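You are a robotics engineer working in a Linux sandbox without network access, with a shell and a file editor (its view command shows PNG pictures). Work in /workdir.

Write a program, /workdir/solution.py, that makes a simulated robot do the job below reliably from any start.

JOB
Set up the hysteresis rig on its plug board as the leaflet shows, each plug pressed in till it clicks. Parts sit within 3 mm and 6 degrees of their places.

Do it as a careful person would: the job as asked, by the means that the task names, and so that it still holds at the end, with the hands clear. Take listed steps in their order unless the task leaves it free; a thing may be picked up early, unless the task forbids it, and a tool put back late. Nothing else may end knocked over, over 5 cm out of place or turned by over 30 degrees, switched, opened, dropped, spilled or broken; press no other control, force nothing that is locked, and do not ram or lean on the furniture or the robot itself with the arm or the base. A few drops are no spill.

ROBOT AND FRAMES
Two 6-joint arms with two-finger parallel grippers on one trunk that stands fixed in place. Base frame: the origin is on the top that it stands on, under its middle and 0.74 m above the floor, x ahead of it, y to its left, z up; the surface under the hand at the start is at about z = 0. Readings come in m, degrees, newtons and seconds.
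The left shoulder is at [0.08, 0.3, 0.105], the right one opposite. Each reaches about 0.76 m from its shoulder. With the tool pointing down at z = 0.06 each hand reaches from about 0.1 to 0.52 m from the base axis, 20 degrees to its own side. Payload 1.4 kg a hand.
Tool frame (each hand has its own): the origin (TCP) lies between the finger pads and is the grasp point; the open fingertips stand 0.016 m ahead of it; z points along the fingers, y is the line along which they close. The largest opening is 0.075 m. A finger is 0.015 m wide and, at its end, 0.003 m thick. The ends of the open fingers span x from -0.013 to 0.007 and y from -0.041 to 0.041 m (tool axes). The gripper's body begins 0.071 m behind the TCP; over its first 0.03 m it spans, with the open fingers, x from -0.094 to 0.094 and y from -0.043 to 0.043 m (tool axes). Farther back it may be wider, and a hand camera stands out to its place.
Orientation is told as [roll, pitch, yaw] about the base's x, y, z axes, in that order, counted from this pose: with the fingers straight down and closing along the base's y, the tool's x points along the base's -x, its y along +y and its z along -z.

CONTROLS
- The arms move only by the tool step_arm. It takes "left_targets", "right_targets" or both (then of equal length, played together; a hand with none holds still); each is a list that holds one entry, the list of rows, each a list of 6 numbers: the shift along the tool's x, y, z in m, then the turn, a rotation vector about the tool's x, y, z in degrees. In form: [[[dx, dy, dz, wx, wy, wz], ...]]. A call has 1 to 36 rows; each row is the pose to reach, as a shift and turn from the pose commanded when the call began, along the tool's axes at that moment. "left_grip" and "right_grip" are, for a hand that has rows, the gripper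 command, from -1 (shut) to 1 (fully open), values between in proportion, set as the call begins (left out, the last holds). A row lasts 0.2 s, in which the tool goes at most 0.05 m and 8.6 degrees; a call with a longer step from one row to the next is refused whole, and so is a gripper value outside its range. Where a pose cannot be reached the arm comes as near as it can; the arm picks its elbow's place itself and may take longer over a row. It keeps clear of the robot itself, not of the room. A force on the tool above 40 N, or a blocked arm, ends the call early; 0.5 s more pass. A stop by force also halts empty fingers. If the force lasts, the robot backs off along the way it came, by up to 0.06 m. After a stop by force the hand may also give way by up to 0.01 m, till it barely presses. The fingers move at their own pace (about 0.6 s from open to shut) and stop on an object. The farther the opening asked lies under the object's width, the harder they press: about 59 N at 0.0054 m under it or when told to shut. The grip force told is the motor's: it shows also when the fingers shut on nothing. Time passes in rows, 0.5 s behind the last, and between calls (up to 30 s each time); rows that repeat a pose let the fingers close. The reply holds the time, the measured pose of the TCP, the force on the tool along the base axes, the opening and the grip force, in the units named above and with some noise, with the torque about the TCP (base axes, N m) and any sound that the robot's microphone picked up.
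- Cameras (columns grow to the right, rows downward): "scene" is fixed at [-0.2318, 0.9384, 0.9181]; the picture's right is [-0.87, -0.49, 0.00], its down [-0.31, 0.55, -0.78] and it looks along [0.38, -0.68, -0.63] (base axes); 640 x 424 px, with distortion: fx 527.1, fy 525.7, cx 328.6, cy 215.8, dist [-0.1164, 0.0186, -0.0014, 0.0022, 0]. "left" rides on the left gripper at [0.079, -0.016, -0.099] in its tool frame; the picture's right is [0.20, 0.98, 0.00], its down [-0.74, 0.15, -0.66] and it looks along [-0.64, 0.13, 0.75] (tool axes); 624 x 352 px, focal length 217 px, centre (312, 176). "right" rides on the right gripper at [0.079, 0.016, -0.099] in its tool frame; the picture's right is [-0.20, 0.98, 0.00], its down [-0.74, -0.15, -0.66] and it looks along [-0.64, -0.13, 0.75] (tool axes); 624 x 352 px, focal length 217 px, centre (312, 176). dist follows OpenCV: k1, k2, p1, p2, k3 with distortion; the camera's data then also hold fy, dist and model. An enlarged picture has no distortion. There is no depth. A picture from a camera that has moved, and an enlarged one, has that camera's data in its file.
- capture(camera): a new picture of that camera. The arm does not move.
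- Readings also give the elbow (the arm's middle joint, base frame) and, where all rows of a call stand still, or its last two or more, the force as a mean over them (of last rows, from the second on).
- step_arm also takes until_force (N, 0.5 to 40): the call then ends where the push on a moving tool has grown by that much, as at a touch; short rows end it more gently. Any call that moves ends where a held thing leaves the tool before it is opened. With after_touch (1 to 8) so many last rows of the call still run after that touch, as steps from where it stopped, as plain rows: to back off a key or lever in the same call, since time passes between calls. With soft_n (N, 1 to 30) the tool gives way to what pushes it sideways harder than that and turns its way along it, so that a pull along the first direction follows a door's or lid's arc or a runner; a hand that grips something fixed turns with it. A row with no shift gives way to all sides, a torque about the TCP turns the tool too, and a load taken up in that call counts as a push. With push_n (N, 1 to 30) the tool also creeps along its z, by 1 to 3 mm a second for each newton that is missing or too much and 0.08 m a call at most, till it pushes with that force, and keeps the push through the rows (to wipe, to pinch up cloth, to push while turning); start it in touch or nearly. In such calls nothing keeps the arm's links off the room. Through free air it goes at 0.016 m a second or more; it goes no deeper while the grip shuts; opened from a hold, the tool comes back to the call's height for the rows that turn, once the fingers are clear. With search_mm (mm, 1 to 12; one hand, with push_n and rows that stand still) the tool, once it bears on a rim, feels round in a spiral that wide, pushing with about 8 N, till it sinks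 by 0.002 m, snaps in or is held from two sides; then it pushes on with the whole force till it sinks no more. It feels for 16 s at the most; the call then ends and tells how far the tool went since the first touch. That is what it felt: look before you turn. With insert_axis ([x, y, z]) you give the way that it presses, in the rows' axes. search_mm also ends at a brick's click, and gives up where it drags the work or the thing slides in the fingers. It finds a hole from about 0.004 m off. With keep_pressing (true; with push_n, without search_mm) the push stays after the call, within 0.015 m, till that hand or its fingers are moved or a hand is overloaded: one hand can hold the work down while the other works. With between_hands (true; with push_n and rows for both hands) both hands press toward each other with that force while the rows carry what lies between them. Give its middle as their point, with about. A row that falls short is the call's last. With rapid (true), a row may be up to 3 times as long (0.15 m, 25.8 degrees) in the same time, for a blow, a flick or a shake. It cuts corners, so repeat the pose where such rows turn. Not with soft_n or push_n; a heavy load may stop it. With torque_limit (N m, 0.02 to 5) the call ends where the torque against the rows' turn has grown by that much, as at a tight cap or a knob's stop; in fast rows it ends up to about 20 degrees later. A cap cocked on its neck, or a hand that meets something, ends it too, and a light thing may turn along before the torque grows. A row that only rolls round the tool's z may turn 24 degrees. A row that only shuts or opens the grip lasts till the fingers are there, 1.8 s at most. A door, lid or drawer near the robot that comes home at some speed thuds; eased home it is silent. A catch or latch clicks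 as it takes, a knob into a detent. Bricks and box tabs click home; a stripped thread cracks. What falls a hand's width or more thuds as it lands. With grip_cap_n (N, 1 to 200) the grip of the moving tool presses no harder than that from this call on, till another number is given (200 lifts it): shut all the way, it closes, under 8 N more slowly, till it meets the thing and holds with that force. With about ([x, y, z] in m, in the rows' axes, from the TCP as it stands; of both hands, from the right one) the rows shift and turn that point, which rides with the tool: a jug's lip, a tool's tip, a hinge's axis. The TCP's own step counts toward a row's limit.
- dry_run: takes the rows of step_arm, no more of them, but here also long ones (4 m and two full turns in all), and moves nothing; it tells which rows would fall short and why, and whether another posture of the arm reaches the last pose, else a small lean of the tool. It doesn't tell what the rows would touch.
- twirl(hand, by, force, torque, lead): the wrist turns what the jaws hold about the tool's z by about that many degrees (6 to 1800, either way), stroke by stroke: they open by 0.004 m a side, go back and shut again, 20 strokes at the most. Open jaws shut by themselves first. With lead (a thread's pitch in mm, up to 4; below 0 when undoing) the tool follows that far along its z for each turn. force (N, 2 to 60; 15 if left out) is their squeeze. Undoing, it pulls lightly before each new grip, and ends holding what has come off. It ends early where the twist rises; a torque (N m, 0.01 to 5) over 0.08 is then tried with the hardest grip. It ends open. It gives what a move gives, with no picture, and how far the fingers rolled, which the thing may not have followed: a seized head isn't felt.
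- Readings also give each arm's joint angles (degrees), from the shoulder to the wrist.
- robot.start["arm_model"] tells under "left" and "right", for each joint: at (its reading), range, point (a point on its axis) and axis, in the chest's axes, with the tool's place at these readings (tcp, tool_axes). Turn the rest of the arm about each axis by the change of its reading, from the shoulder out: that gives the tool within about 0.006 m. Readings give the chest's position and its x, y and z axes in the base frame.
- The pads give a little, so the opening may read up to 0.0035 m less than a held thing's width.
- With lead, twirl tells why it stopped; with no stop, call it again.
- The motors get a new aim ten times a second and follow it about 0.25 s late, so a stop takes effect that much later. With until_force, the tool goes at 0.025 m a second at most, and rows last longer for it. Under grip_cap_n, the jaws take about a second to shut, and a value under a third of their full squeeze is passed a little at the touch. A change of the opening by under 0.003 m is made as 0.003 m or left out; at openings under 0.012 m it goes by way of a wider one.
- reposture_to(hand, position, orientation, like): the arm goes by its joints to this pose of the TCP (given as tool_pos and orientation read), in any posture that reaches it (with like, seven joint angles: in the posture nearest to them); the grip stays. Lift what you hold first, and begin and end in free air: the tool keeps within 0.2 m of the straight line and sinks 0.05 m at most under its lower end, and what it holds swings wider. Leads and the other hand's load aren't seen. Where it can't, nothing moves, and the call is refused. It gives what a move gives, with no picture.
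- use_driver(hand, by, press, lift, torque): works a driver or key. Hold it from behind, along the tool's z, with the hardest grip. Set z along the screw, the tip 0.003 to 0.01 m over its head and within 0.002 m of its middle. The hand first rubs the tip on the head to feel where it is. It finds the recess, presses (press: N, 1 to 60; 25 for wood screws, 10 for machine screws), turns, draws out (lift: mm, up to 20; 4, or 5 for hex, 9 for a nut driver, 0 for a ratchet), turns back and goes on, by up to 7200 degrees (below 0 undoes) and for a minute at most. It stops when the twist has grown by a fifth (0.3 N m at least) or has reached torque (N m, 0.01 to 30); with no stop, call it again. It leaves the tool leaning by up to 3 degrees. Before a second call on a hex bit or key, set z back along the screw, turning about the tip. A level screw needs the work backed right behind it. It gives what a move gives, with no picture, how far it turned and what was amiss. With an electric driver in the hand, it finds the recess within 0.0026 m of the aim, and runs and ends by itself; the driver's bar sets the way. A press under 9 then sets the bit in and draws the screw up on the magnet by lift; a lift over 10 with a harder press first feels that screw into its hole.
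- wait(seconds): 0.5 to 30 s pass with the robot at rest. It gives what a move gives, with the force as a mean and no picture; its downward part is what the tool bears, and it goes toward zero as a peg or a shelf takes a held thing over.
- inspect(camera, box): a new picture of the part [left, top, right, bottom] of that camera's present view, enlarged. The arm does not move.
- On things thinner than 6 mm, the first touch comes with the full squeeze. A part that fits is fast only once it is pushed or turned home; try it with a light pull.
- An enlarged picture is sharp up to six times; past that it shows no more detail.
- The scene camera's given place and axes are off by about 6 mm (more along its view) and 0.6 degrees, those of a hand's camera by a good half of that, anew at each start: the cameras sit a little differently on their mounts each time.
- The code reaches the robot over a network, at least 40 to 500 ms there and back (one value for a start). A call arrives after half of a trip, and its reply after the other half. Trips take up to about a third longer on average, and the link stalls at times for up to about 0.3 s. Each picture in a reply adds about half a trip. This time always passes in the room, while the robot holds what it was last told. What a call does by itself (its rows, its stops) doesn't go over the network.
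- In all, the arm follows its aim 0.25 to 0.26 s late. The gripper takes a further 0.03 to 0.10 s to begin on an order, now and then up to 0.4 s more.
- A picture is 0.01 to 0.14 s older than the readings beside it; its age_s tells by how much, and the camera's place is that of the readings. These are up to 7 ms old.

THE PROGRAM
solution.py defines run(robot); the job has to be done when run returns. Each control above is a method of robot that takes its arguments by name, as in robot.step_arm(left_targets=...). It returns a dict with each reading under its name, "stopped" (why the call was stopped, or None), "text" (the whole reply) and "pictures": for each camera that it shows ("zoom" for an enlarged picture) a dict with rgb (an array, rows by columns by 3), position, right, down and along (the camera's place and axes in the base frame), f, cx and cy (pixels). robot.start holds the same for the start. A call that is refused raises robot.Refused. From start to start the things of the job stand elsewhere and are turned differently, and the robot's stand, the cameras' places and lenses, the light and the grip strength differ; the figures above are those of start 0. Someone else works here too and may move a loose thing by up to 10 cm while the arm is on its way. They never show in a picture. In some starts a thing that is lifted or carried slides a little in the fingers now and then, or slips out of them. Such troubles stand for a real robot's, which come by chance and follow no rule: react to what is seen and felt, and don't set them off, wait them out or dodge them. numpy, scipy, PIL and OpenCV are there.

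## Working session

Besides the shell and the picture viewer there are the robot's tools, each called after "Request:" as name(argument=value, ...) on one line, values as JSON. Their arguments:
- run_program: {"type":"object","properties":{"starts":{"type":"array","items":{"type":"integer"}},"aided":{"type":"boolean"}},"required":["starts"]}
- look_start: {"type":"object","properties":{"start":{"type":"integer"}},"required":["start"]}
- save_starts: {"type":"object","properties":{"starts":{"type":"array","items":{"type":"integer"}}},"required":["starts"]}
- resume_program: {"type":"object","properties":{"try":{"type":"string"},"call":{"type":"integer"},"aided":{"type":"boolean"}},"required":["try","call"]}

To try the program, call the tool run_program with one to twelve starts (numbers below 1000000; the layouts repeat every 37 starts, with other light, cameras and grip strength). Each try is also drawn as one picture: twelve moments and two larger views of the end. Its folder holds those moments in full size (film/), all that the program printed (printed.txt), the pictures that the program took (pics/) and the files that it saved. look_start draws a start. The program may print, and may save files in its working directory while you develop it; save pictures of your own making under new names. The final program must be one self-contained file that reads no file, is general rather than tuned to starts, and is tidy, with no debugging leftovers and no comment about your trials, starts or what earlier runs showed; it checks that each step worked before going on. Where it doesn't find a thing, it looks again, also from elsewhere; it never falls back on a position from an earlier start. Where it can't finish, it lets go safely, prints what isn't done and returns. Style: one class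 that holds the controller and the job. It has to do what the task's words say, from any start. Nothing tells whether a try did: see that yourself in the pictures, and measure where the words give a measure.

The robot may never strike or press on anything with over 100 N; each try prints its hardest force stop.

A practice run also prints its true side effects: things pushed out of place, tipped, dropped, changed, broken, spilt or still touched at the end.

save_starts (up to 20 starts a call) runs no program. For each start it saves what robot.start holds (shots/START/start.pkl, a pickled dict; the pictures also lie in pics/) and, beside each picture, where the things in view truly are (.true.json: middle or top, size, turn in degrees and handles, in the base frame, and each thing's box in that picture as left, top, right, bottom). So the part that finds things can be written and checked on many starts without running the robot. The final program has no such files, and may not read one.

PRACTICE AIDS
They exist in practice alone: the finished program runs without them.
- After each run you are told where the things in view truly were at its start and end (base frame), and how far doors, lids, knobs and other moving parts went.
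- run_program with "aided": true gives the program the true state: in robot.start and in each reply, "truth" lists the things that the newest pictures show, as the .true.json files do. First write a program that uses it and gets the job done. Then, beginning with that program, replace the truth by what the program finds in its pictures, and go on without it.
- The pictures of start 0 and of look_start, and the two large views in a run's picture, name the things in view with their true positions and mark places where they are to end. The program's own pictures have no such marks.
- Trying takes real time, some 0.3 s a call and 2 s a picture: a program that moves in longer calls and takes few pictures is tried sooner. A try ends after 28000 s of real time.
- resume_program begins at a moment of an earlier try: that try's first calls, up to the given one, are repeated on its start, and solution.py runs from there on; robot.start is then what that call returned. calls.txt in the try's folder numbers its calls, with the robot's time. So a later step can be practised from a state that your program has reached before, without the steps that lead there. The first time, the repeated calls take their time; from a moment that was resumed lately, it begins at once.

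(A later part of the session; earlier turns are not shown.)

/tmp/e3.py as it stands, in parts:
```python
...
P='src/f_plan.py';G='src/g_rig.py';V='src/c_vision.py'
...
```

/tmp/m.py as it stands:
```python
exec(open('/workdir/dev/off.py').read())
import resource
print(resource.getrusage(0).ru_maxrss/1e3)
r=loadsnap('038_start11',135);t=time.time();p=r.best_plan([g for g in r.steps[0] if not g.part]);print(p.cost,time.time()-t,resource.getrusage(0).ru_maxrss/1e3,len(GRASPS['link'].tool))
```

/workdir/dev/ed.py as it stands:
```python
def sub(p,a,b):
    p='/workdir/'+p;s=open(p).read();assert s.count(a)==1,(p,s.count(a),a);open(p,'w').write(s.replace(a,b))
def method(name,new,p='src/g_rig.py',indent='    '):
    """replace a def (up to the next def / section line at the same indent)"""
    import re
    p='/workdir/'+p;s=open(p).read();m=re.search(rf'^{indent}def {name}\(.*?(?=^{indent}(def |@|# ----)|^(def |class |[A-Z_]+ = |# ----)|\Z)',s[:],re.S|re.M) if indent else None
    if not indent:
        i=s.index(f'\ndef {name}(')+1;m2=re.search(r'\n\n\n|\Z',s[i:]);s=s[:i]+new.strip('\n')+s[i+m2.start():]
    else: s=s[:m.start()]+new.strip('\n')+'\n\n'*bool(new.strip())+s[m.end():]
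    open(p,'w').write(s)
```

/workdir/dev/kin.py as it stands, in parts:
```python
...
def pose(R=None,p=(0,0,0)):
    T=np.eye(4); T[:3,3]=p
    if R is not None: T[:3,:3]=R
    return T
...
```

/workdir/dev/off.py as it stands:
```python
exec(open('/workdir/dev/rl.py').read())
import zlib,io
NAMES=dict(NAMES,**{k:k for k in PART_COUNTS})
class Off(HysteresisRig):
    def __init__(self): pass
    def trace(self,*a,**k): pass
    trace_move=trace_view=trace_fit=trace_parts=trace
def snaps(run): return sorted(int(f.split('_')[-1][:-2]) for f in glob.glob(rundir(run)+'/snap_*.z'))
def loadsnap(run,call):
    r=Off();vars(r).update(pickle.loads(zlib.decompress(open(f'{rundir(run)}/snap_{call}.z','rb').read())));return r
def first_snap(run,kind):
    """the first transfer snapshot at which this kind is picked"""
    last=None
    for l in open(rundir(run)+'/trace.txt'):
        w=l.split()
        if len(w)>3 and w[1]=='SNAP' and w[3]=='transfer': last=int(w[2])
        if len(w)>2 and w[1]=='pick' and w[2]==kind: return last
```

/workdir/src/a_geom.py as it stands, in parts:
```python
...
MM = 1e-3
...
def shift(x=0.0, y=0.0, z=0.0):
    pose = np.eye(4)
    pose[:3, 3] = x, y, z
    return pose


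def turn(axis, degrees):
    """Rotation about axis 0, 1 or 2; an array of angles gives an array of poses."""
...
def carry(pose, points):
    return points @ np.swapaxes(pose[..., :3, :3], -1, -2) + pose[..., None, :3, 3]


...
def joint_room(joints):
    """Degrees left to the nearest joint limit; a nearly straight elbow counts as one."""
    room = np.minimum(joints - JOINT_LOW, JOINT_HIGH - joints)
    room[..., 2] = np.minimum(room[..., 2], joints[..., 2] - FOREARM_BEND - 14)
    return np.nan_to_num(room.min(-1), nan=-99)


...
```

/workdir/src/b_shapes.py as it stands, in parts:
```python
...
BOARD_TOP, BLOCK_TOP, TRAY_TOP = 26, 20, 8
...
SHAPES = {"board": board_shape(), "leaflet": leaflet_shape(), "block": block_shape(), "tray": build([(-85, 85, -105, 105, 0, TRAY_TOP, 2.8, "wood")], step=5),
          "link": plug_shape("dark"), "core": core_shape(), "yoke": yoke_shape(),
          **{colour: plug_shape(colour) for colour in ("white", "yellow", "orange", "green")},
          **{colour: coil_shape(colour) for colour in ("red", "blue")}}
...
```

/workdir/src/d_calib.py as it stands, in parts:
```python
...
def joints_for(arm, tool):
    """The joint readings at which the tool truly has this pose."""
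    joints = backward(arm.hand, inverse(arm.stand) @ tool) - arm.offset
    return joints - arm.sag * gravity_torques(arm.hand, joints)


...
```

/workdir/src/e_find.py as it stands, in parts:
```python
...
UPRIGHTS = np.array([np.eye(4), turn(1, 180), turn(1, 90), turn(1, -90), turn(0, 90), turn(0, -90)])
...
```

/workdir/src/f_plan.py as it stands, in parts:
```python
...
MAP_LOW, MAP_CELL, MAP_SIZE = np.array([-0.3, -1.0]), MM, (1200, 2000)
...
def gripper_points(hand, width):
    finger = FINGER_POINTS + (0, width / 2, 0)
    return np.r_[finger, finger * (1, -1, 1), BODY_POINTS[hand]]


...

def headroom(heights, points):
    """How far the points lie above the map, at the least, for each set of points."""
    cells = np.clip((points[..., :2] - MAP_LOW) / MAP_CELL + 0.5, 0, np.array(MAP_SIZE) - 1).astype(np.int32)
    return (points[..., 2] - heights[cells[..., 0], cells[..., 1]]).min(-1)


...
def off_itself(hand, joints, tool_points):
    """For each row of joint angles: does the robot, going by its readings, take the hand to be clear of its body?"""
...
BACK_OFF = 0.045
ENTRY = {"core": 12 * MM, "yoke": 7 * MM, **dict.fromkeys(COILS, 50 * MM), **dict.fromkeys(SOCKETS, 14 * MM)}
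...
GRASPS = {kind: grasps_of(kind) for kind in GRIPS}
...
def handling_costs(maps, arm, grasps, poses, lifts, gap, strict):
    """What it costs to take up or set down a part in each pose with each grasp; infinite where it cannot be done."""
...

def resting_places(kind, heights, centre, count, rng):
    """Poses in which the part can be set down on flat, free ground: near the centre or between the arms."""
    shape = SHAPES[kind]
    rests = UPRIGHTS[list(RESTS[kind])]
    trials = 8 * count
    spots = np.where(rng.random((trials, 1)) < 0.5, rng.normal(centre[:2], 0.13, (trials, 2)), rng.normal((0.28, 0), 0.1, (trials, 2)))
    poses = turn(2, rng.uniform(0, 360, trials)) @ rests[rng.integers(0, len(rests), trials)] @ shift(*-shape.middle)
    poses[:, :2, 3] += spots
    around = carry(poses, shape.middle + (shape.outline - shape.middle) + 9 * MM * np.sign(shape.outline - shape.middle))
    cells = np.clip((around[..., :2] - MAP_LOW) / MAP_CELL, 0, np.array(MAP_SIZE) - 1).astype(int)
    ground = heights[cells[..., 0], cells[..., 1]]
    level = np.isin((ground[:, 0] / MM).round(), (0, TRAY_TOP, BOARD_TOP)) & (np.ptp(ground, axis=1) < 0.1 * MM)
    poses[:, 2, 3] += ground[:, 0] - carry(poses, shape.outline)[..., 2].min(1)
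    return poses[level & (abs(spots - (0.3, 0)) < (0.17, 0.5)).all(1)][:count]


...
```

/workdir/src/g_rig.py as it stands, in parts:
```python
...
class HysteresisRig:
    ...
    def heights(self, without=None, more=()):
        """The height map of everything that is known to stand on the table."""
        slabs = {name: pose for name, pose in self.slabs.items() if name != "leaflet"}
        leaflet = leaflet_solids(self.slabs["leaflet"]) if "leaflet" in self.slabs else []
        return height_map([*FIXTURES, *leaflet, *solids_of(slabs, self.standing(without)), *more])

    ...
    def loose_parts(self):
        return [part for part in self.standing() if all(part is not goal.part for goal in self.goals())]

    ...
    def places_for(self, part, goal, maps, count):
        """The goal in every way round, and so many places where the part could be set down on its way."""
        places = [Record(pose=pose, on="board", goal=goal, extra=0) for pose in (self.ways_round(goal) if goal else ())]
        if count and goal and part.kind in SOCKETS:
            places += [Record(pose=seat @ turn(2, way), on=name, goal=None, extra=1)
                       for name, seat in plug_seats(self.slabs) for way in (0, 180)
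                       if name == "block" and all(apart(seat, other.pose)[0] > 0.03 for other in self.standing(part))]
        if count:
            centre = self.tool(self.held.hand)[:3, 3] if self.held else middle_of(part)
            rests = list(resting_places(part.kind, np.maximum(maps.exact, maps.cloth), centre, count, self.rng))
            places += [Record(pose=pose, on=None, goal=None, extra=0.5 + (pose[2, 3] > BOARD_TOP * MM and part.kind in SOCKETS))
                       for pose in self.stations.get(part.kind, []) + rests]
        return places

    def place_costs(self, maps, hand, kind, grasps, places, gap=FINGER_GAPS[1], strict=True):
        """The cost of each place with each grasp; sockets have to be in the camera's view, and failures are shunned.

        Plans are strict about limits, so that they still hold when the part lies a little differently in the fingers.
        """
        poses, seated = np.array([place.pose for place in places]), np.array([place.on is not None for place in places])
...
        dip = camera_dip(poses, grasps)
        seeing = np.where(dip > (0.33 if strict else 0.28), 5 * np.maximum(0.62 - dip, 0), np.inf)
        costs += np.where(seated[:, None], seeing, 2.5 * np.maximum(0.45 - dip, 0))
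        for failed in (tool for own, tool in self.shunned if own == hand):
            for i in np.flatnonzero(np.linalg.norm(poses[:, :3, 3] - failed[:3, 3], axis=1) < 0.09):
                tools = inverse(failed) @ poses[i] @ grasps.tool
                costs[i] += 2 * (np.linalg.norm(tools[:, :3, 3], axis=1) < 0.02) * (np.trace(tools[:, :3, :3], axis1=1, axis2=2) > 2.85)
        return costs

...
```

```bash
cd /workdir && export OMP_NUM_THREADS=1; cat > /tmp/e6.py <<'E'
exec(open('/workdir/dev/ed.py').read())
method('resting_places','''
def resting_places(kind, centre, count, rng):
    """Random poses in which the part would rest on the table: near the centre or between the arms."""
    shape, rests = SHAPES[kind], UPRIGHTS[list(RESTS[kind])]
    spots = np.where(rng.random((count, 1)) < 0.5, rng.normal(centre[:2], 0.13, (count, 2)), rng.normal((0.28, 0), 0.1, (count, 2)))
    poses = turn(2, rng.uniform(0, 360, count)) @ rests[rng.integers(0, len(rests), count)] @ shift(*-shape.middle)
    poses[:, :2, 3] += spots
    return poses[(abs(spots - (0.3, 0)) < (0.17, 0.5)).all(1)]


def on_free_ground(kind, heights, poses):
    """Those of the poses that have flat, free ground under and round them, set down on it."""
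    shape = SHAPES[kind]
    around = shape.middle + np.mgrid[-1:1:7j, -1:1:7j, -1:1:7j].reshape(3, -1).T * (shape.half + 8 * MM)
    poses = np.array([pose for pose in poses if np.ptp(heights_at(heights, carry(pose, around))) < 0.1 * MM]).reshape(-1, 4, 4)
    ground = heights_at(heights, carry(poses, shape.middle[None]))[:, 0]
    poses[:, 2, 3] += ground - carry(poses, shape.outline)[..., 2].min(1)
    return list(poses[np.isin((ground / MM).round(), (0, TRAY_TOP, BOARD_TOP))])
''','src/f_plan.py','')
method('headroom','''
def heights_at(heights, points):
    cells = np.clip((points[..., :2] - MAP_LOW) / MAP_CELL + 0.5, 0, np.array(MAP_SIZE) - 1).astype(np.int32)
    return heights[cells[..., 0], cells[..., 1]]


def headroom(heights, points):
    """How far the points lie above the map, at the least, for each set of points."""
    return (points[..., 2] - heights_at(heights, points)).min(-1)
''','src/f_plan.py','')
sub('src/g_rig.py','''            rests = list(resting_places(part.kind, np.maximum(maps.exact, maps.cloth), centre, count, self.rng))
''','''            trials = [*self.stations.get(part.kind, []), *resting_places(part.kind, centre, 6 * count, self.rng)]
''')
sub('src/g_rig.py','''for pose in self.stations.get(part.kind, []) + rests]''','''for pose in on_free_ground(part.kind, np.maximum(maps.exact, maps.cloth), trials)[:count + 200]]''')
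sub('src/g_rig.py','''        costs = handling_costs(maps, self.arms[hand], grasps, poses, np.where(seated, ENTRY[kind] + 0.018, 0.03), gap, strict)
''','''        lifts = np.where(seated, ENTRY[kind] + 0.018, 0.03)
        costs = np.concatenate([handling_costs(maps, self.arms[hand], grasps, poses[i:i + 50], lifts[i:i + 50], gap, strict)
                                for i in range(0, len(poses), 50)])
''')
sub('src/g_rig.py','''            places += [Record(pose=pose, on=None, goal=None, extra=0.5 +''','''            places += [Record(pose=pose, on=None, goal=None, extra=0.5 +''')
E
python /tmp/e6.py; grep -n "half\b\|middle=" src/b_shapes.py | head; python /tmp/m.py; cat > /tmp/m2.py <<'E'
exec(open('/workdir/dev/off.py').read())
print(snaps('038_start14'))
r=loadsnap('038_start14',snaps('038_start14')[-1]);part=next(p for p in r.loose_parts() if p.kind=='link');print(part.pose,r.arms['right'].offset)
maps=r.maps(part);G=GRASPS['link'];arm=r.arms['right'];tools=part.pose@G.tool;down=-tools[:,2,2]
J=joints_for(arm,tools);room=joint_room(J);ok=(down>.49)&(room>0)
print((down>.49).sum(),ok.sum())
for k in np.flatnonzero(ok):
    pts=gripper_points('right',G.width[k]+.005);P=carry(tools[k],pts);hr=P[:,2]-heights_at(maps.tight,P)
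    Js=joints_for(arm,np.array([tools[k],shift(z=.03)@tools[k],tools[k]@shift(z=-BACK_OFF)]))
    if G.cost[k]<.1 or G.cost[k]==1: print(G.width[k],G.cost[k],tools[k][:3,2],tools[k][:3,0],J[k].round(),joint_room(Js).round(),'head',(hr.min()*1000).round(),(P[hr.argmin()]*1000).round(),off_itself('right',np.nan_to_num(Js),pts))
E
python /tmp/m2.py
```

```text
93:    for middle, half, block in zip(middles, halves, blocks):
97:            length = 2 * (half[axis] - radius)
100:                point = middle + (a + b) * half + along * length * ((i + 0.5) / count - 0.5)
115:                  half=np.ptp(skin[plain], axis=0) / 2, middle=(skin[plain].min(0) + skin[plain].max(0)) / 2)
174.36
10.391415142331322 41.18171453475952 339.26 688
[0, 75, 85, 97, 107, 121, 131, 149, 166, 176, 191, 201, 213, 287, 361, 435, 509]
[[-0.   -0.17 -0.99  0.16]
 [-0.   -0.99  0.17 -0.35]
 [-1.    0.    0.    0.01]
 [ 0.    0.    0.    1.  ]] [ 0.24  0.28 -0.7   1.68  0.3  -1.6 ]
150 79
0.036000000000000004 0.0 [-0.85  0.15 -0.5 ] [-0.49  0.09  0.87] [-17.  40. 121.  79.   6.   5.] [ 9.  4. -0.] head -64.0 [ 246. -320.  -43.] [ True  True  True]
0.036000000000000004 0.0 [-0.78  0.13 -0.61] [-0.6   0.1   0.79] [-17.  33. 125.  75.   6.   6.] [13.  7.  3.] head -50.0 [ 252. -321.  -29.] [ True  True  True]
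0.036000000000000004 0.0 [-0.7   0.12 -0.71] [-0.7   0.12  0.71] [-17.  25. 128.  72.   5.   7.] [16. 10.  6.] head -37.0 [ 256. -322.  -16.] [ True  True  True]
0.036000000000000004 0.0 [-0.6   0.1  -0.79] [-0.78  0.13  0.61] [-18.  17. 132.  68.   5.   8.] [20. 12.  9.] head -22.0 [ 258. -322.   -1.] [False False  True]
0.036000000000000004 0.0 [-0.49  0.09 -0.87] [-0.85  0.15  0.5 ] [-18.   9. 135.  65.   4.   9.] [23. 15. 12.] head -8.0 [ 259. -322.   13.] [False False  True]
0.036000000000000004 0.0 [-0.38  0.07 -0.92] [-0.91  0.16  0.38] [-19.   1. 139.  62.   4.  10.] [26. 18. 15.] head -18.0 [ 107. -324.  133.] [False False False]
0.036000000000000004 0.0 [-0.26  0.04 -0.97] [-0.95  0.16  0.26] [-20.  -8. 143.  60.   3.  11.] [27. 20. 17.] head -27.0 [ 108. -310.  124.] [False False False]
0.036000000000000004 0.0 [-0.13  0.02 -0.99] [-0.98  0.17  0.13] [-21. -17. 146.  58.   2.  13.] [24. 22. 19.] head -34.0 [  93. -308.  117.] [False False False]
0.036000000000000004 0.0 [-0. -0. -1.] [-0.99  0.17  0.  ] [-23. -27. 150.  57.   0.  15.] [20. 23. 20.] head -42.0 [  80. -305.  109.] [False False False]
0.036000000000000004 0.0 [ 0.13 -0.02 -0.99] [-0.98  0.17 -0.13] [-25. -37. 153.  56.  -2.  17.] [17. 23. 20.] head -55.0 [  39. -298.   96.] [False False False]
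0.036000000000000004 0.0 [ 0.26 -0.04 -0.97] [ 0.95 -0.16  0.26] [-90. -67. 163.  79. -14. -99.] [  7.   4. -10.] head -131.0 [ 111. -312.   20.] [False False False]
0.036000000000000004 0.0 [ 0.26 -0.04 -0.97] [-0.95  0.16 -0.26] [-29. -48. 156.  56.  -5.  20.] [14. 21. 19.] head -70.0 [  29. -296.   81.] [False False False]
0.036000000000000004 0.0 [ 0.38 -0.07 -0.92] [-0.91  0.16 -0.38] [-35. -58. 159.  58.  -9.  25.] [11. 18. 17.] head -86.0 [  21. -295.   65.] [False False False]
0.036000000000000004 0.0 [ 0.49 -0.09 -0.87] [-0.85  0.15 -0.5 ] [-46. -68. 161.  61. -17.  34.] [ 9. 16. 11.] head -104.0 [  15. -294.   47.] [False False False]
0.036000000000000004 0.0 [ 0.6  -0.1  -0.79] [-0.78  0.13 -0.61] [-66. -74. 163.  68. -30.  52.] [  7.  14. -11.] head -113.0 [  20. -309.   38.] [False False False]
0.028 1.0 [ 0.04  0.26 -0.97] [-0.16 -0.95 -0.26] [-32. -38. 150.  72. -14. 114.] [ 4.  4. -1.] head -84.0 [ 107. -347.   67.] [False False False]
0.028 1.0 [ 0.04  0.26 -0.97] [0.16 0.95 0.26] [-62. -19. 147.  63.  -8. -35.] [23. 17. 14.] head -85.0 [ 108. -348.   66.] [False  True  True]
0.028 1.0 [ 0.02  0.13 -0.99] [-0.17 -0.98 -0.13] [-18. -42. 152.  70.  -7.  99.] [18. 11.  7.] head -83.0 [ 108. -340.   68.] [False False False]
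0.028 1.0 [ 0.02  0.13 -0.99] [0.17 0.98 0.13] [-56. -27. 148.  63.  -5. -42.] [22. 17. 14.] head -85.0 [ 109. -341.   66.] [False False False]
0.028 1.0 [-0. -0. -1.] [-0.17 -0.99  0.  ] [ -3. -42. 153.  69.  -0.  84.] [17. 12.  9.] head -85.0 [ 108. -348.   66.] [False False False]
0.028 1.0 [-0. -0. -1.] [ 0.17  0.99 -0.  ] [-49. -34. 150.  63.   1. -50.] [20. 17. 14.] head -85.0 [ 110. -334.   66.] [False False False]
0.028 1.0 [-0.02 -0.13 -0.99] [-0.17 -0.98  0.13] [ 11. -39. 153.  67.   7.  71.] [17. 13. 10.] head -85.0 [ 111. -326.   66.] [False False False]
0.028 1.0 [-0.02 -0.13 -0.99] [ 0.17  0.98 -0.13] [-38. -40. 151.  64.   7. -60.] [19. 16. 12.] head -87.0 [ 111. -327.   64.] [False False False]
0.028 1.0 [-0.04 -0.26 -0.97] [-0.16 -0.95  0.26] [ 22. -32. 154.  66.  12.  59.] [16. 14. 11.] head -85.0 [ 110. -334.   66.] [False False False]
0.028 1.0 [-0.04 -0.26 -0.97] [ 0.16  0.95 -0.26] [-25. -43. 152.  66.  15. -73.] [18. 15. 10.] head -84.0 [ 109. -334.   67.] [False False False]
```

```bash
cd /workdir && ls && wc -l src/*.py && cat dev/build.sh
```

```text
data
dev
old
pics
runs
shots
solution.py
src
start0
viz
   142 src/a_geom.py
   207 src/b_shapes.py
   237 src/c_vision.py
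    61 src/d_calib.py
   272 src/e_find.py
   308 src/f_plan.py
   805 src/g_rig.py
  2032 total
#!/bin/bash
# usage: build.sh debug [STOP_AT] | final | files...
cd /workdir
if [ "$1" = debug ]; then cat src/[a-g]_*.py dev/dbg.py | sed "s/^STOP_AT = .*/STOP_AT = ${2:-4}/;s/^FIRST_STEP = .*/FIRST_STEP = ${3:-0}/" > solution.py
elif [ "$1" = final ]; then cat src/[a-g]_*.py | sed '/#D$/d' > solution.py
else cat "$@" > solution.py; fi
python -c "import ast;ast.parse(open('solution.py').read())"; python -m pyflakes solution.py 2>/dev/null | head
```

```bash
cd /workdir && cat src/f_plan.py
```

```text
# ---------------------------------------------------------------- free room

MAP_LOW, MAP_CELL, MAP_SIZE = np.array([-0.3, -1.0]), MM, (1200, 2000)


def surface(solids, spacing):
    """Points on the surfaces of convex solids, about so far apart."""
    points = []
    for solid in solids:
        for triangle in solid.corners[ConvexHull(solid.corners).simplices]:
            count = int(np.linalg.norm(triangle - np.roll(triangle, 1, 0), axis=1).max() / spacing * 2) + 1
            points += [np.array([i, j, count - i - j]) @ triangle / count for i in range(count + 1) for j in range(count + 1 - i)]
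    points = np.array(points)
    kept = list(np.unique(np.concatenate([s.corners for s in solids]).round(5), axis=0))
    distance = np.linalg.norm(points[:, None] - kept, axis=2).min(1)
    while distance.max() > spacing * 0.75:
        kept.append(points[distance.argmax()])
        distance = np.minimum(distance, np.linalg.norm(points - kept[-1], axis=1))
    return np.array(kept)


FINGER_POINTS = np.r_[surface(FINGERS[1][:1], 8 * MM), surface(FINGERS[1][1:], 20 * MM)]
BODY_POINTS = {hand: np.r_[surface(PALM[:1], 30 * MM), surface(PALM[1:], 45 * MM), surface(CAMERA[hand] + STALK[hand], 22 * MM)]
               for hand in HANDS}
LINK_SOLIDS = {1: cuboid(-38, 38, -42, 42, -40, 300), 2: cuboid(-85, 32, -36, 36, -30, 280), 3: cuboid(-97, 35, -36, 36, 10, 105)}
LINK_POINTS = {link: surface([solid], 60 * MM) for link, solid in LINK_SOLIDS.items()}
FIXTURES = [cuboid(-120, 45, -50, 50, 0, 400)] + [cuboid(20, 100, 300 * s - 102, 300 * s + 102, 0, 20) for s in (-1, 1)] + [
    cuboid(15, 110, 300 * s - 50, 300 * s + 50, 0, 150) for s in (-1, 1)]
BODY_ZONES = np.array([[(60, 300, 0), (52, 130, 48)], [(62, 300, 0), (48, 48, 158)], [(-25, 0, 0), (72, 62, 900)]]) * MM


def gripper_points(hand, width):
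    finger = FINGER_POINTS + (0, width / 2, 0)
    return np.r_[finger, finger * (1, -1, 1), BODY_POINTS[hand]]


def arm_solids(arm, joints, width):
    links = true_links(arm, joints)
    return (sum((placed([solid], links[link]) for link, solid in LINK_SOLIDS.items()), [])
            + placed(gripper_solids(width) + CAMERA[arm.hand] + STALK[arm.hand], links[-1]))


def height_map(solids):
    """The height of the tallest solid over each cell of the table."""
    heights = np.zeros(MAP_SIZE, np.float32)
    for solid in sorted(solids, key=lambda solid: solid.corners[:, 2].max()):
        cells = ((solid.corners[:, :2] - MAP_LOW) / MAP_CELL * 16)[:, ::-1].round().astype(np.int32)
        cv2.fillConvexPoly(heights, cv2.convexHull(cells), float(solid.corners[:, 2].max()), shift=4)
    return heights


def widened(heights, margin):
    size = 2 * round(margin / MAP_CELL) + 1
    return cv2.dilate(heights, np.ones((size, size), np.uint8)) + margin


def heights_at(heights, points):
    cells = np.clip((points[..., :2] - MAP_LOW) / MAP_CELL + 0.5, 0, np.array(MAP_SIZE) - 1).astype(np.int32)
    return heights[cells[..., 0], cells[..., 1]]


def headroom(heights, points):
    """How far the points lie above the map, at the least, for each set of points."""
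    return (points[..., 2] - heights_at(heights, points)).min(-1)


def leaflet_solids(pose):
    """The leaning leaflet as a flight of steps, with the room behind it."""
    return placed([cuboid(-215, 215, y, y + 10.2, -6, 1) for y in np.arange(-153, 153, 10.2)] + [cuboid(-215, 215, 150, 153, -130, 0)], pose)


def cloth_heights(colours, solids):
    """Mounds over the large coloured patches that no known thing explains."""
    cells = FLOOR_PLAN.size // 2
    share = colours.shares[:cells, [LABEL[name] for name in ("blue", "yellow", "red", "green")]].max(1)
    covered = ((share > 0.5) & (clearance(colours.points[:cells], solids) > 0.012)).reshape(FLOOR_PLAN.shape[:2]).astype(np.uint8)
    covered = cv2.morphologyEx(cv2.morphologyEx(covered, cv2.MORPH_CLOSE, np.ones((3, 3))), cv2.MORPH_OPEN, np.ones((7, 7)))
    inside = cv2.distanceTransform(cv2.dilate(covered, cv2.getStructuringElement(cv2.MORPH_ELLIPSE, (11, 11))), cv2.DIST_L2, 3) * CELL
    corner = (FLOOR_PLAN[0, 0] - MAP_LOW) / MAP_CELL
    scale = np.array([[CELL / MAP_CELL, 0, corner[1]], [0, CELL / MAP_CELL, corner[0]]])
    return cv2.warpAffine(np.minimum(6 * inside, np.minimum(0.045 + 0.5 * inside, 0.09)), scale, MAP_SIZE[::-1])


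def off_itself(hand, joints, tool_points):
    """For each row of joint angles: does the robot, going by its readings, take the hand to be clear of its body?"""
    links = link_poses(hand, joints)
    points = carry(links[-1], tool_points[::2])
    meets = (abs(carry(inverse(links[1]), points) - (0, 0, 0.13)) < (0.041, 0.041, 0.175)).all(2)
    for middle, half in BODY_ZONES:
        meets |= (abs(points * (1, SIDE[hand], 1) - middle) < half).all(2)
    return ~meets.any(1)


def arm_is_clear(heights, arm, joints, tool_points):
    """For each row of joint angles: is the arm, with these points of the tool's frame, above the map and off itself?"""
    links = true_links(arm, joints)
    clear = ((headroom(heights, carry(links[-1], tool_points)) > 0) & (headroom(heights, carry(links[3], LINK_POINTS[3])) > 0)
             & (headroom(heights, carry(links[2], LINK_POINTS[2])) > 0))
    near = clear & (links[-1][:, 0, 3] < 0.33)
    clear[near] = off_itself(arm.hand, joints[near], tool_points)
    return clear


def route(near_map, far_map, arm, start, goal, tool_points, rng):
    """Joint waypoints to the goal that keep well above the map, and just above it close to both ends; or None."""
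    ends = true_tool(arm, np.array([start, goal]))

    def free(a, b):
        joints = np.linspace(a, b, int(abs(b - a).max()) + 3)[1:]
        probes = carry(true_tool(arm, joints), tool_points[::40])
        close = np.linalg.norm(probes[:, None] - carry(ends, tool_points[::40]), axis=3).max(2).min(1) < 0.055
        return all(arm_is_clear(heights, arm, joints[rows], tool_points).all()
                   for heights, rows in ((near_map, close), (far_map, ~close)) if rows.any())

    def length(*joints):
        return sum(np.linalg.norm((b - a) * (1, 1.5, 1, 0.6, 0.5, 0.3)) for a, b in zip(joints, joints[1:]))

    if free(start, goal):
        return [goal]
    exits = joints_for(arm, np.concatenate([np.r_[shift(z=rise) @ ends, ends @ shift(z=-rise)] for rise in (0.03, 0.05, 0.08)]))
    for spread in (2, 7, 20):
        vias = start + rng.uniform(-0.3, 1.3, (70, 1)).clip(0, 1) * (goal - start) + rng.normal(0, spread, (70, 6))
        vias[:, 1:3] -= rng.uniform(0, 15 + spread, (70, 1)) * (1, 0.3)
        vias = np.r_[exits, vias.clip(JOINT_LOW + 4, JOINT_HIGH - 4)]
        vias = vias[joint_room(vias) > 3]
        vias = vias[arm_is_clear(far_map, arm, vias, tool_points)]
        firsts, lasts = [via for via in vias if free(start, via)], [via for via in vias if free(via, goal)]
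        for a, b in sorted(itertools.product(firsts, lasts), key=lambda pair: length(start, *pair, goal))[:150]:
            if free(a, b):
                return [a, b, goal]
    return None


def viewpoints(far_map, arm, mount, point, solids, tool_points, rng):
    """Joint angles at which the hand's camera has a near and free view of the point, with the camera's places."""
    count = 1500
    aimed = turn(2, rng.uniform(0, 360, count)) @ turn(0, rng.uniform(125, 175, count)) @ turn(2, rng.uniform(0, 360, count))
    eyes = point - aimed[:, :3, 2] * rng.uniform(0.15, 0.26, (count, 1))
    cameras = aimed @ turn(0, -20)
    cameras[:, :3, 3] = eyes
    joints = joints_for(arm, cameras @ inverse(mount))
    keep = (joint_room(joints) > 5) & ~hidden(point, eyes, [s for s in solids if clearance(point[None], [s])[0] > 0])
    keep[keep] = arm_is_clear(far_map, arm, joints[keep], tool_points)
    return joints[keep], eyes[keep]


# ---------------------------------------------------------------- grasps and transfers

FINGER_GAPS = (7 * MM, 4.5 * MM, 2.5 * MM)
BACK_OFF = 0.045
ENTRY = {"core": 12 * MM, "yoke": 7 * MM, **dict.fromkeys(COILS, 50 * MM), **dict.fromkeys(SOCKETS, 14 * MM)}
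# The ways up, as places in UPRIGHTS, in which a part may be set down; those that serve most often come twice.
RESTS = {"core": (0, 0, 4, 5), "yoke": (0,), **dict.fromkeys(COILS, (0, 0, 0, 2, 3, 4, 5)), **dict.fromkeys(SOCKETS, (2, 2, 3, 3, 4, 5))}
# A grip is the axis along which the fingers close, the point that they close on, the width, the room that the open
# fingers have to leave, and the spots of the pad (x, z, cost) that may lie on that point.
PLUG_PADS = [(0, 6.5, 0), (0, 10, 0.15), (0, 13.5, 0.45)]
GRIPS = {"link": [(0, (0, 0, 14.5), 18, 3, PLUG_PADS), (1, (0, 0, 14.5), 36, 3, PLUG_PADS)]
         + [(2, (x, 0, 14), 28, 0.4, [(0, 16, 1), (7, 16, 1.3), (-5, 16, 1.3)]) for x in (-2.8, 2.8)],
         "red": [(axis, (0, 0, 8), 43, 3, [(0, 4, 0), (0, 10, 0.3)]) for axis in (0, 1)],
         "core": [(axis, (0, 0, z), 20, 3, [(0, 9, cost), (0, 13, cost + 0.3)]) for axis, z, cost in ((1, 13, 0), (2, 10, 0.5))]
         + [(axis, (x, 0, 53), 20, 3, [(0, 5, 0.6), (0, 9, 0.7), (0, 13, 0.9)]) for axis in (0, 1) for x in (-34, 34)],
         "yoke": [(axis, (0, 0, z), 20, 3, [(0, 6, cost), (0, 10, cost + 0.2)]) for axis, z, cost in ((1, 11, 0), (2, 10, 0.5))]}


def grasps_of(kind):
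    """The tool's poses in the part's frame in which the hand fits round it, with their widths and costs."""
    shape, rows = SHAPES[kind], []
    for axis, point, width, room, pads in GRIPS[kind]:
        closing = (turn(2, -90), np.eye(4), turn(0, 90))[axis]
        opening = width * MM + 2 * FINGER_GAPS[1]
        points, solids = np.concatenate([gripper_points(hand, opening) for hand in HANDS]), gripper_solids(opening)
        for (x, z, cost), angle, flip in itertools.product(pads, np.arange(0, 360, 7.5), (0, 180)):
            tool = shift(*np.array(point) * MM) @ closing @ turn(1, angle) @ turn(2, flip) @ shift(-x * MM, 0, -z * MM)
            if min(clearance(carry(tool, points), shape.solids).min(), clearance(carry(inverse(tool), shape.skin), solids).min()) > room * MM:
                rows.append((tool, width * MM, cost))
    return Record(outline=shape.outline, **dict(zip(("tool", "width", "cost"), map(np.array, zip(*rows)))))


def pokes():
    """The tool's poses in a plug's frame in which the shut fingertips bear on the middle of its top."""
    tools = np.array([shift(z=0.028) @ turn(2, yaw) @ turn(1, 180 + lean) @ shift(-np.interp(lean, (-5, 5), (7, -5)) * MM, 0, -0.016)
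                      for yaw in range(0, 360, 15) for lean in np.arange(-45, 46, 7.5)])
    return Record(outline=SHAPES["link"].outline, tool=tools, width=np.zeros(len(tools)), cost=3 * (1 + tools[:, 2, 2]))


GRASPS = {kind: grasps_of(kind) for kind in GRIPS}
GRASPS.update(dict.fromkeys(SOCKETS, GRASPS["link"]), blue=GRASPS["red"])
POKES = pokes()


def handling_costs(maps, arm, grasps, poses, lifts, gap, strict):
    """What it costs to take up or set down a part in each pose with each grasp; infinite where it cannot be done."""
    least_room, least_downward = (3.5, 0.49) if strict else (1.5, 0.38)
    costs = np.full((len(poses), len(grasps.tool)), np.inf)
    downward = -poses[:, 2, :3] @ grasps.tool[:, :3, 2].T
    for width in np.unique(grasps.width):
        i, j = np.nonzero((downward > least_downward) & (grasps.width == width))
        tools = poses[i] @ grasps.tool[j]
        points = gripper_points(arm.hand, width + 2 * gap)
        keep = headroom(maps.tight, carry(tools, points[::9])) > 0
        keep[keep] = joint_room(backward(arm.hand, inverse(arm.stand) @ tools[keep]) - arm.offset) > least_room
        i, j, tools = i[keep], j[keep], tools[keep]
        lifted = tools.copy()
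        lifted[:, 2, 3] += lifts[i]
        joints = joints_for(arm, np.array([tools, lifted, tools @ shift(z=-BACK_OFF)]))
        room = joint_room(joints).min(0)
        keep = (room > least_room) & (abs(joints - joints[0]).max((0, 2)) < 45)
        for stage in (0, 2):
            keep[keep] = arm_is_clear(maps.tight, arm, joints[stage, keep], points)
        i, j, tools, room = i[keep], j[keep], tools[keep], room[keep]
        body = carry(tools, points)
        near_sight, far_sight = (carry(tools, np.linspace((0, 0, 0.008), CAMERA_PLACE[arm.hand] - (0, 0, back), 14)[1:]) for back in (0, 0.035))
        ground = carry(poses[i], grasps.outline)[..., 2].min(1)
        hindrances = ((0.35, maps.roomy, body), (0.35, maps.wide, body),
                      (1, maps.exact, near_sight), (3, maps.tight, far_sight), (3, maps.cloth, far_sight))
        costs[i, j] = (1 + grasps.cost[j] + (1 - downward[i, j]) + 0.06 * np.maximum(12 - room, 0)
                       + np.interp(-headroom(maps.cloth, body), (0, 0.001, 0.06), (0, 1.5, 15))
                       + 2 * (near_sight[:, -1, 2] < ground + 8 * MM) + sum(cost * (headroom(heights, spots) < 0) for cost, heights, spots in hindrances))
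    return costs


def camera_dip(poses, grasps):
    """The sine of the angle at which the hand's camera looks down on a part in each pose, for each grasp."""
    return -poses[:, 2, :3] @ (grasps.tool[:, :3, :3] @ (-0.58, 0, 0.81)).T


def resting_places(kind, centre, count, rng):
    """Random poses in which the part would rest on the table: near the centre or between the arms."""
    shape, rests = SHAPES[kind], UPRIGHTS[list(RESTS[kind])]
    spots = np.where(rng.random((count, 1)) < 0.5, rng.normal(centre[:2], 0.13, (count, 2)), rng.normal((0.28, 0), 0.1, (count, 2)))
    poses = turn(2, rng.uniform(0, 360, count)) @ rests[rng.integers(0, len(rests), count)] @ shift(*-shape.middle)
    poses[:, :2, 3] += spots
    return poses[(abs(spots - (0.3, 0)) < (0.17, 0.5)).all(1)]


def on_free_ground(kind, heights, poses):
    """Those of the poses that have flat, free ground under and round them, set down on it."""
    shape = SHAPES[kind]
    around = shape.middle + np.mgrid[-1:1:7j, -1:1:7j, -1:1:7j].reshape(3, -1).T * (shape.half + 8 * MM)
    poses = np.array([pose for pose in poses if np.ptp(heights_at(heights, carry(pose, around))) < 0.1 * MM]).reshape(-1, 4, 4)
    ground = heights_at(heights, carry(poses, shape.middle[None]))[:, 0]
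    poses[:, 2, 3] += ground - carry(poses, shape.outline)[..., 2].min(1)
    return list(poses[np.isin((ground / MM).round(), (0, TRAY_TOP, BOARD_TOP))])


def costs_to_go(costs, places):
    """The least cost of the transfers to a goal: once a part has come to each place, and once it is held in each grasp."""
    extra = np.array([place.extra for place in places])
    arrived = np.where([place.goal is not None for place in places], 0, np.inf)
    for _ in range(4):
        arrived = np.minimum(arrived, extra + (costs + (costs + arrived[:, None]).min(0)).min(1))
    return arrived, (costs + arrived[:, None]).min(0)


# ---------------------------------------------------------------- feeling for a seat

GIVE = np.array([0.16, 0.16, 0.16, 4.5, 4.5, 4.5])  # How far each joint yields, in degrees for a newton metre.
FLEX = 0.17 * MM  # How far the links bend for a newton, unseen by the readings.
# A close fit is a corner of the mating faces, 1 if the part is the peg or -1 if it is the hole, and its two tilts.
FITS = {"core": ((44, 10, 0), 1, (2, 8)), "yoke": ((44, 10, -7), -1, (2, 8)), **dict.fromkeys(COILS, ((10, 10, -20), -1, (7, 7)))}
# A stage is that corner's shift towards its two walls and above the rim, the share left of each tilt, and two pushes.
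STAGES = np.array([(-5, -5, 7, 1, 1, 0, 0), (-5, -5, -5, 1, 1, 0, 0), (3, -5, -5, 1, 1, 5, 0), (2, -5, -5.5, 0, 1, 4, 0),
                   (0, 3, -6, 0, 1, 0, 5), (0, 2, -7, 0, 0, 0, 4)])


def pushing(hand, joints, force):
    """The joint angles to send for the tool to push with this force while it stands at these."""
    levers = (forward(hand, joints + 0.01 * np.eye(6)) - forward(hand, joints))[:, :3, 3] / (0.01 * DEG)
    return np.clip(joints + GIVE * (levers @ force), np.minimum(joints, JOINT_LOW), np.maximum(joints, JOINT_HIGH))


def tipped_way(arm, kind, seat, grasp, signs):
    """The joint angles, stage by stage, that tip one corner of a part into its seat, slide it home and right it."""
    corner, inward, tilts = FITS[kind]
    corner, rows = np.array(corner) * (*signs, 1) * MM, []
    for stage in STAGES:
        along, across = tilts * stage[3:5] * signs
        pose = (seat @ shift(*corner + np.r_[inward * stage[:2] * signs, stage[2]] * MM) @ shift(z=ENTRY[kind])
                @ turn(0, -across) @ turn(1, along) @ shift(*-corner))
        rows.append(pushing(arm.hand, joints_for(arm, pose @ grasp), seat[:3, :2] @ (inward * stage[5:] * signs)))
    return np.array(rows)


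def between_pads(grasp, planned):
    """The grasp as the shut fingers make it: it differs from the planned one only within the plane of the pads."""
    return planned @ pose_of(twist_of(inverse(planned) @ grasp) * (1, 0, 1, 0, 1, 0))


def offset_of(pose):
    """The sideways part of a small displacement: x and y in millimetres, yaw in degrees."""
    return twist_of(pose)[[0, 1, 5]] / (MM, MM, DEG)


def misfit(offsets):
    """How far these offsets take the worse pin of a plug off its hole, counted in what the hole catches."""
    return np.hypot(abs(offsets[..., 0]) + 9.5 * DEG * abs(offsets[..., 2]), offsets[..., 1]) / 1.4


def likeliest_socket(closing, misses, rng):
    """The offset at which a plug should go in, given those at which it did not; it is surest along the fingers' closing."""
    guesses = rng.standard_t(4, (3000, 3)) * (0.45, 1.1, 0.3) @ turn(2, np.arctan2(closing[1], closing[0]) / DEG)[:3, :3].T
    weights = np.ones(len(guesses))
    for miss in misses:
        weights *= 1 - 0.85 / (1 + misfit(guesses - miss) ** 8)
    trials = np.r_[np.zeros((1, 3)), guesses[rng.choice(len(guesses), 200, p=weights / weights.sum())]]
    return trials[(np.exp(-0.6 * misfit(trials[:, None] - guesses) ** 2) @ weights).argmax()]
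```

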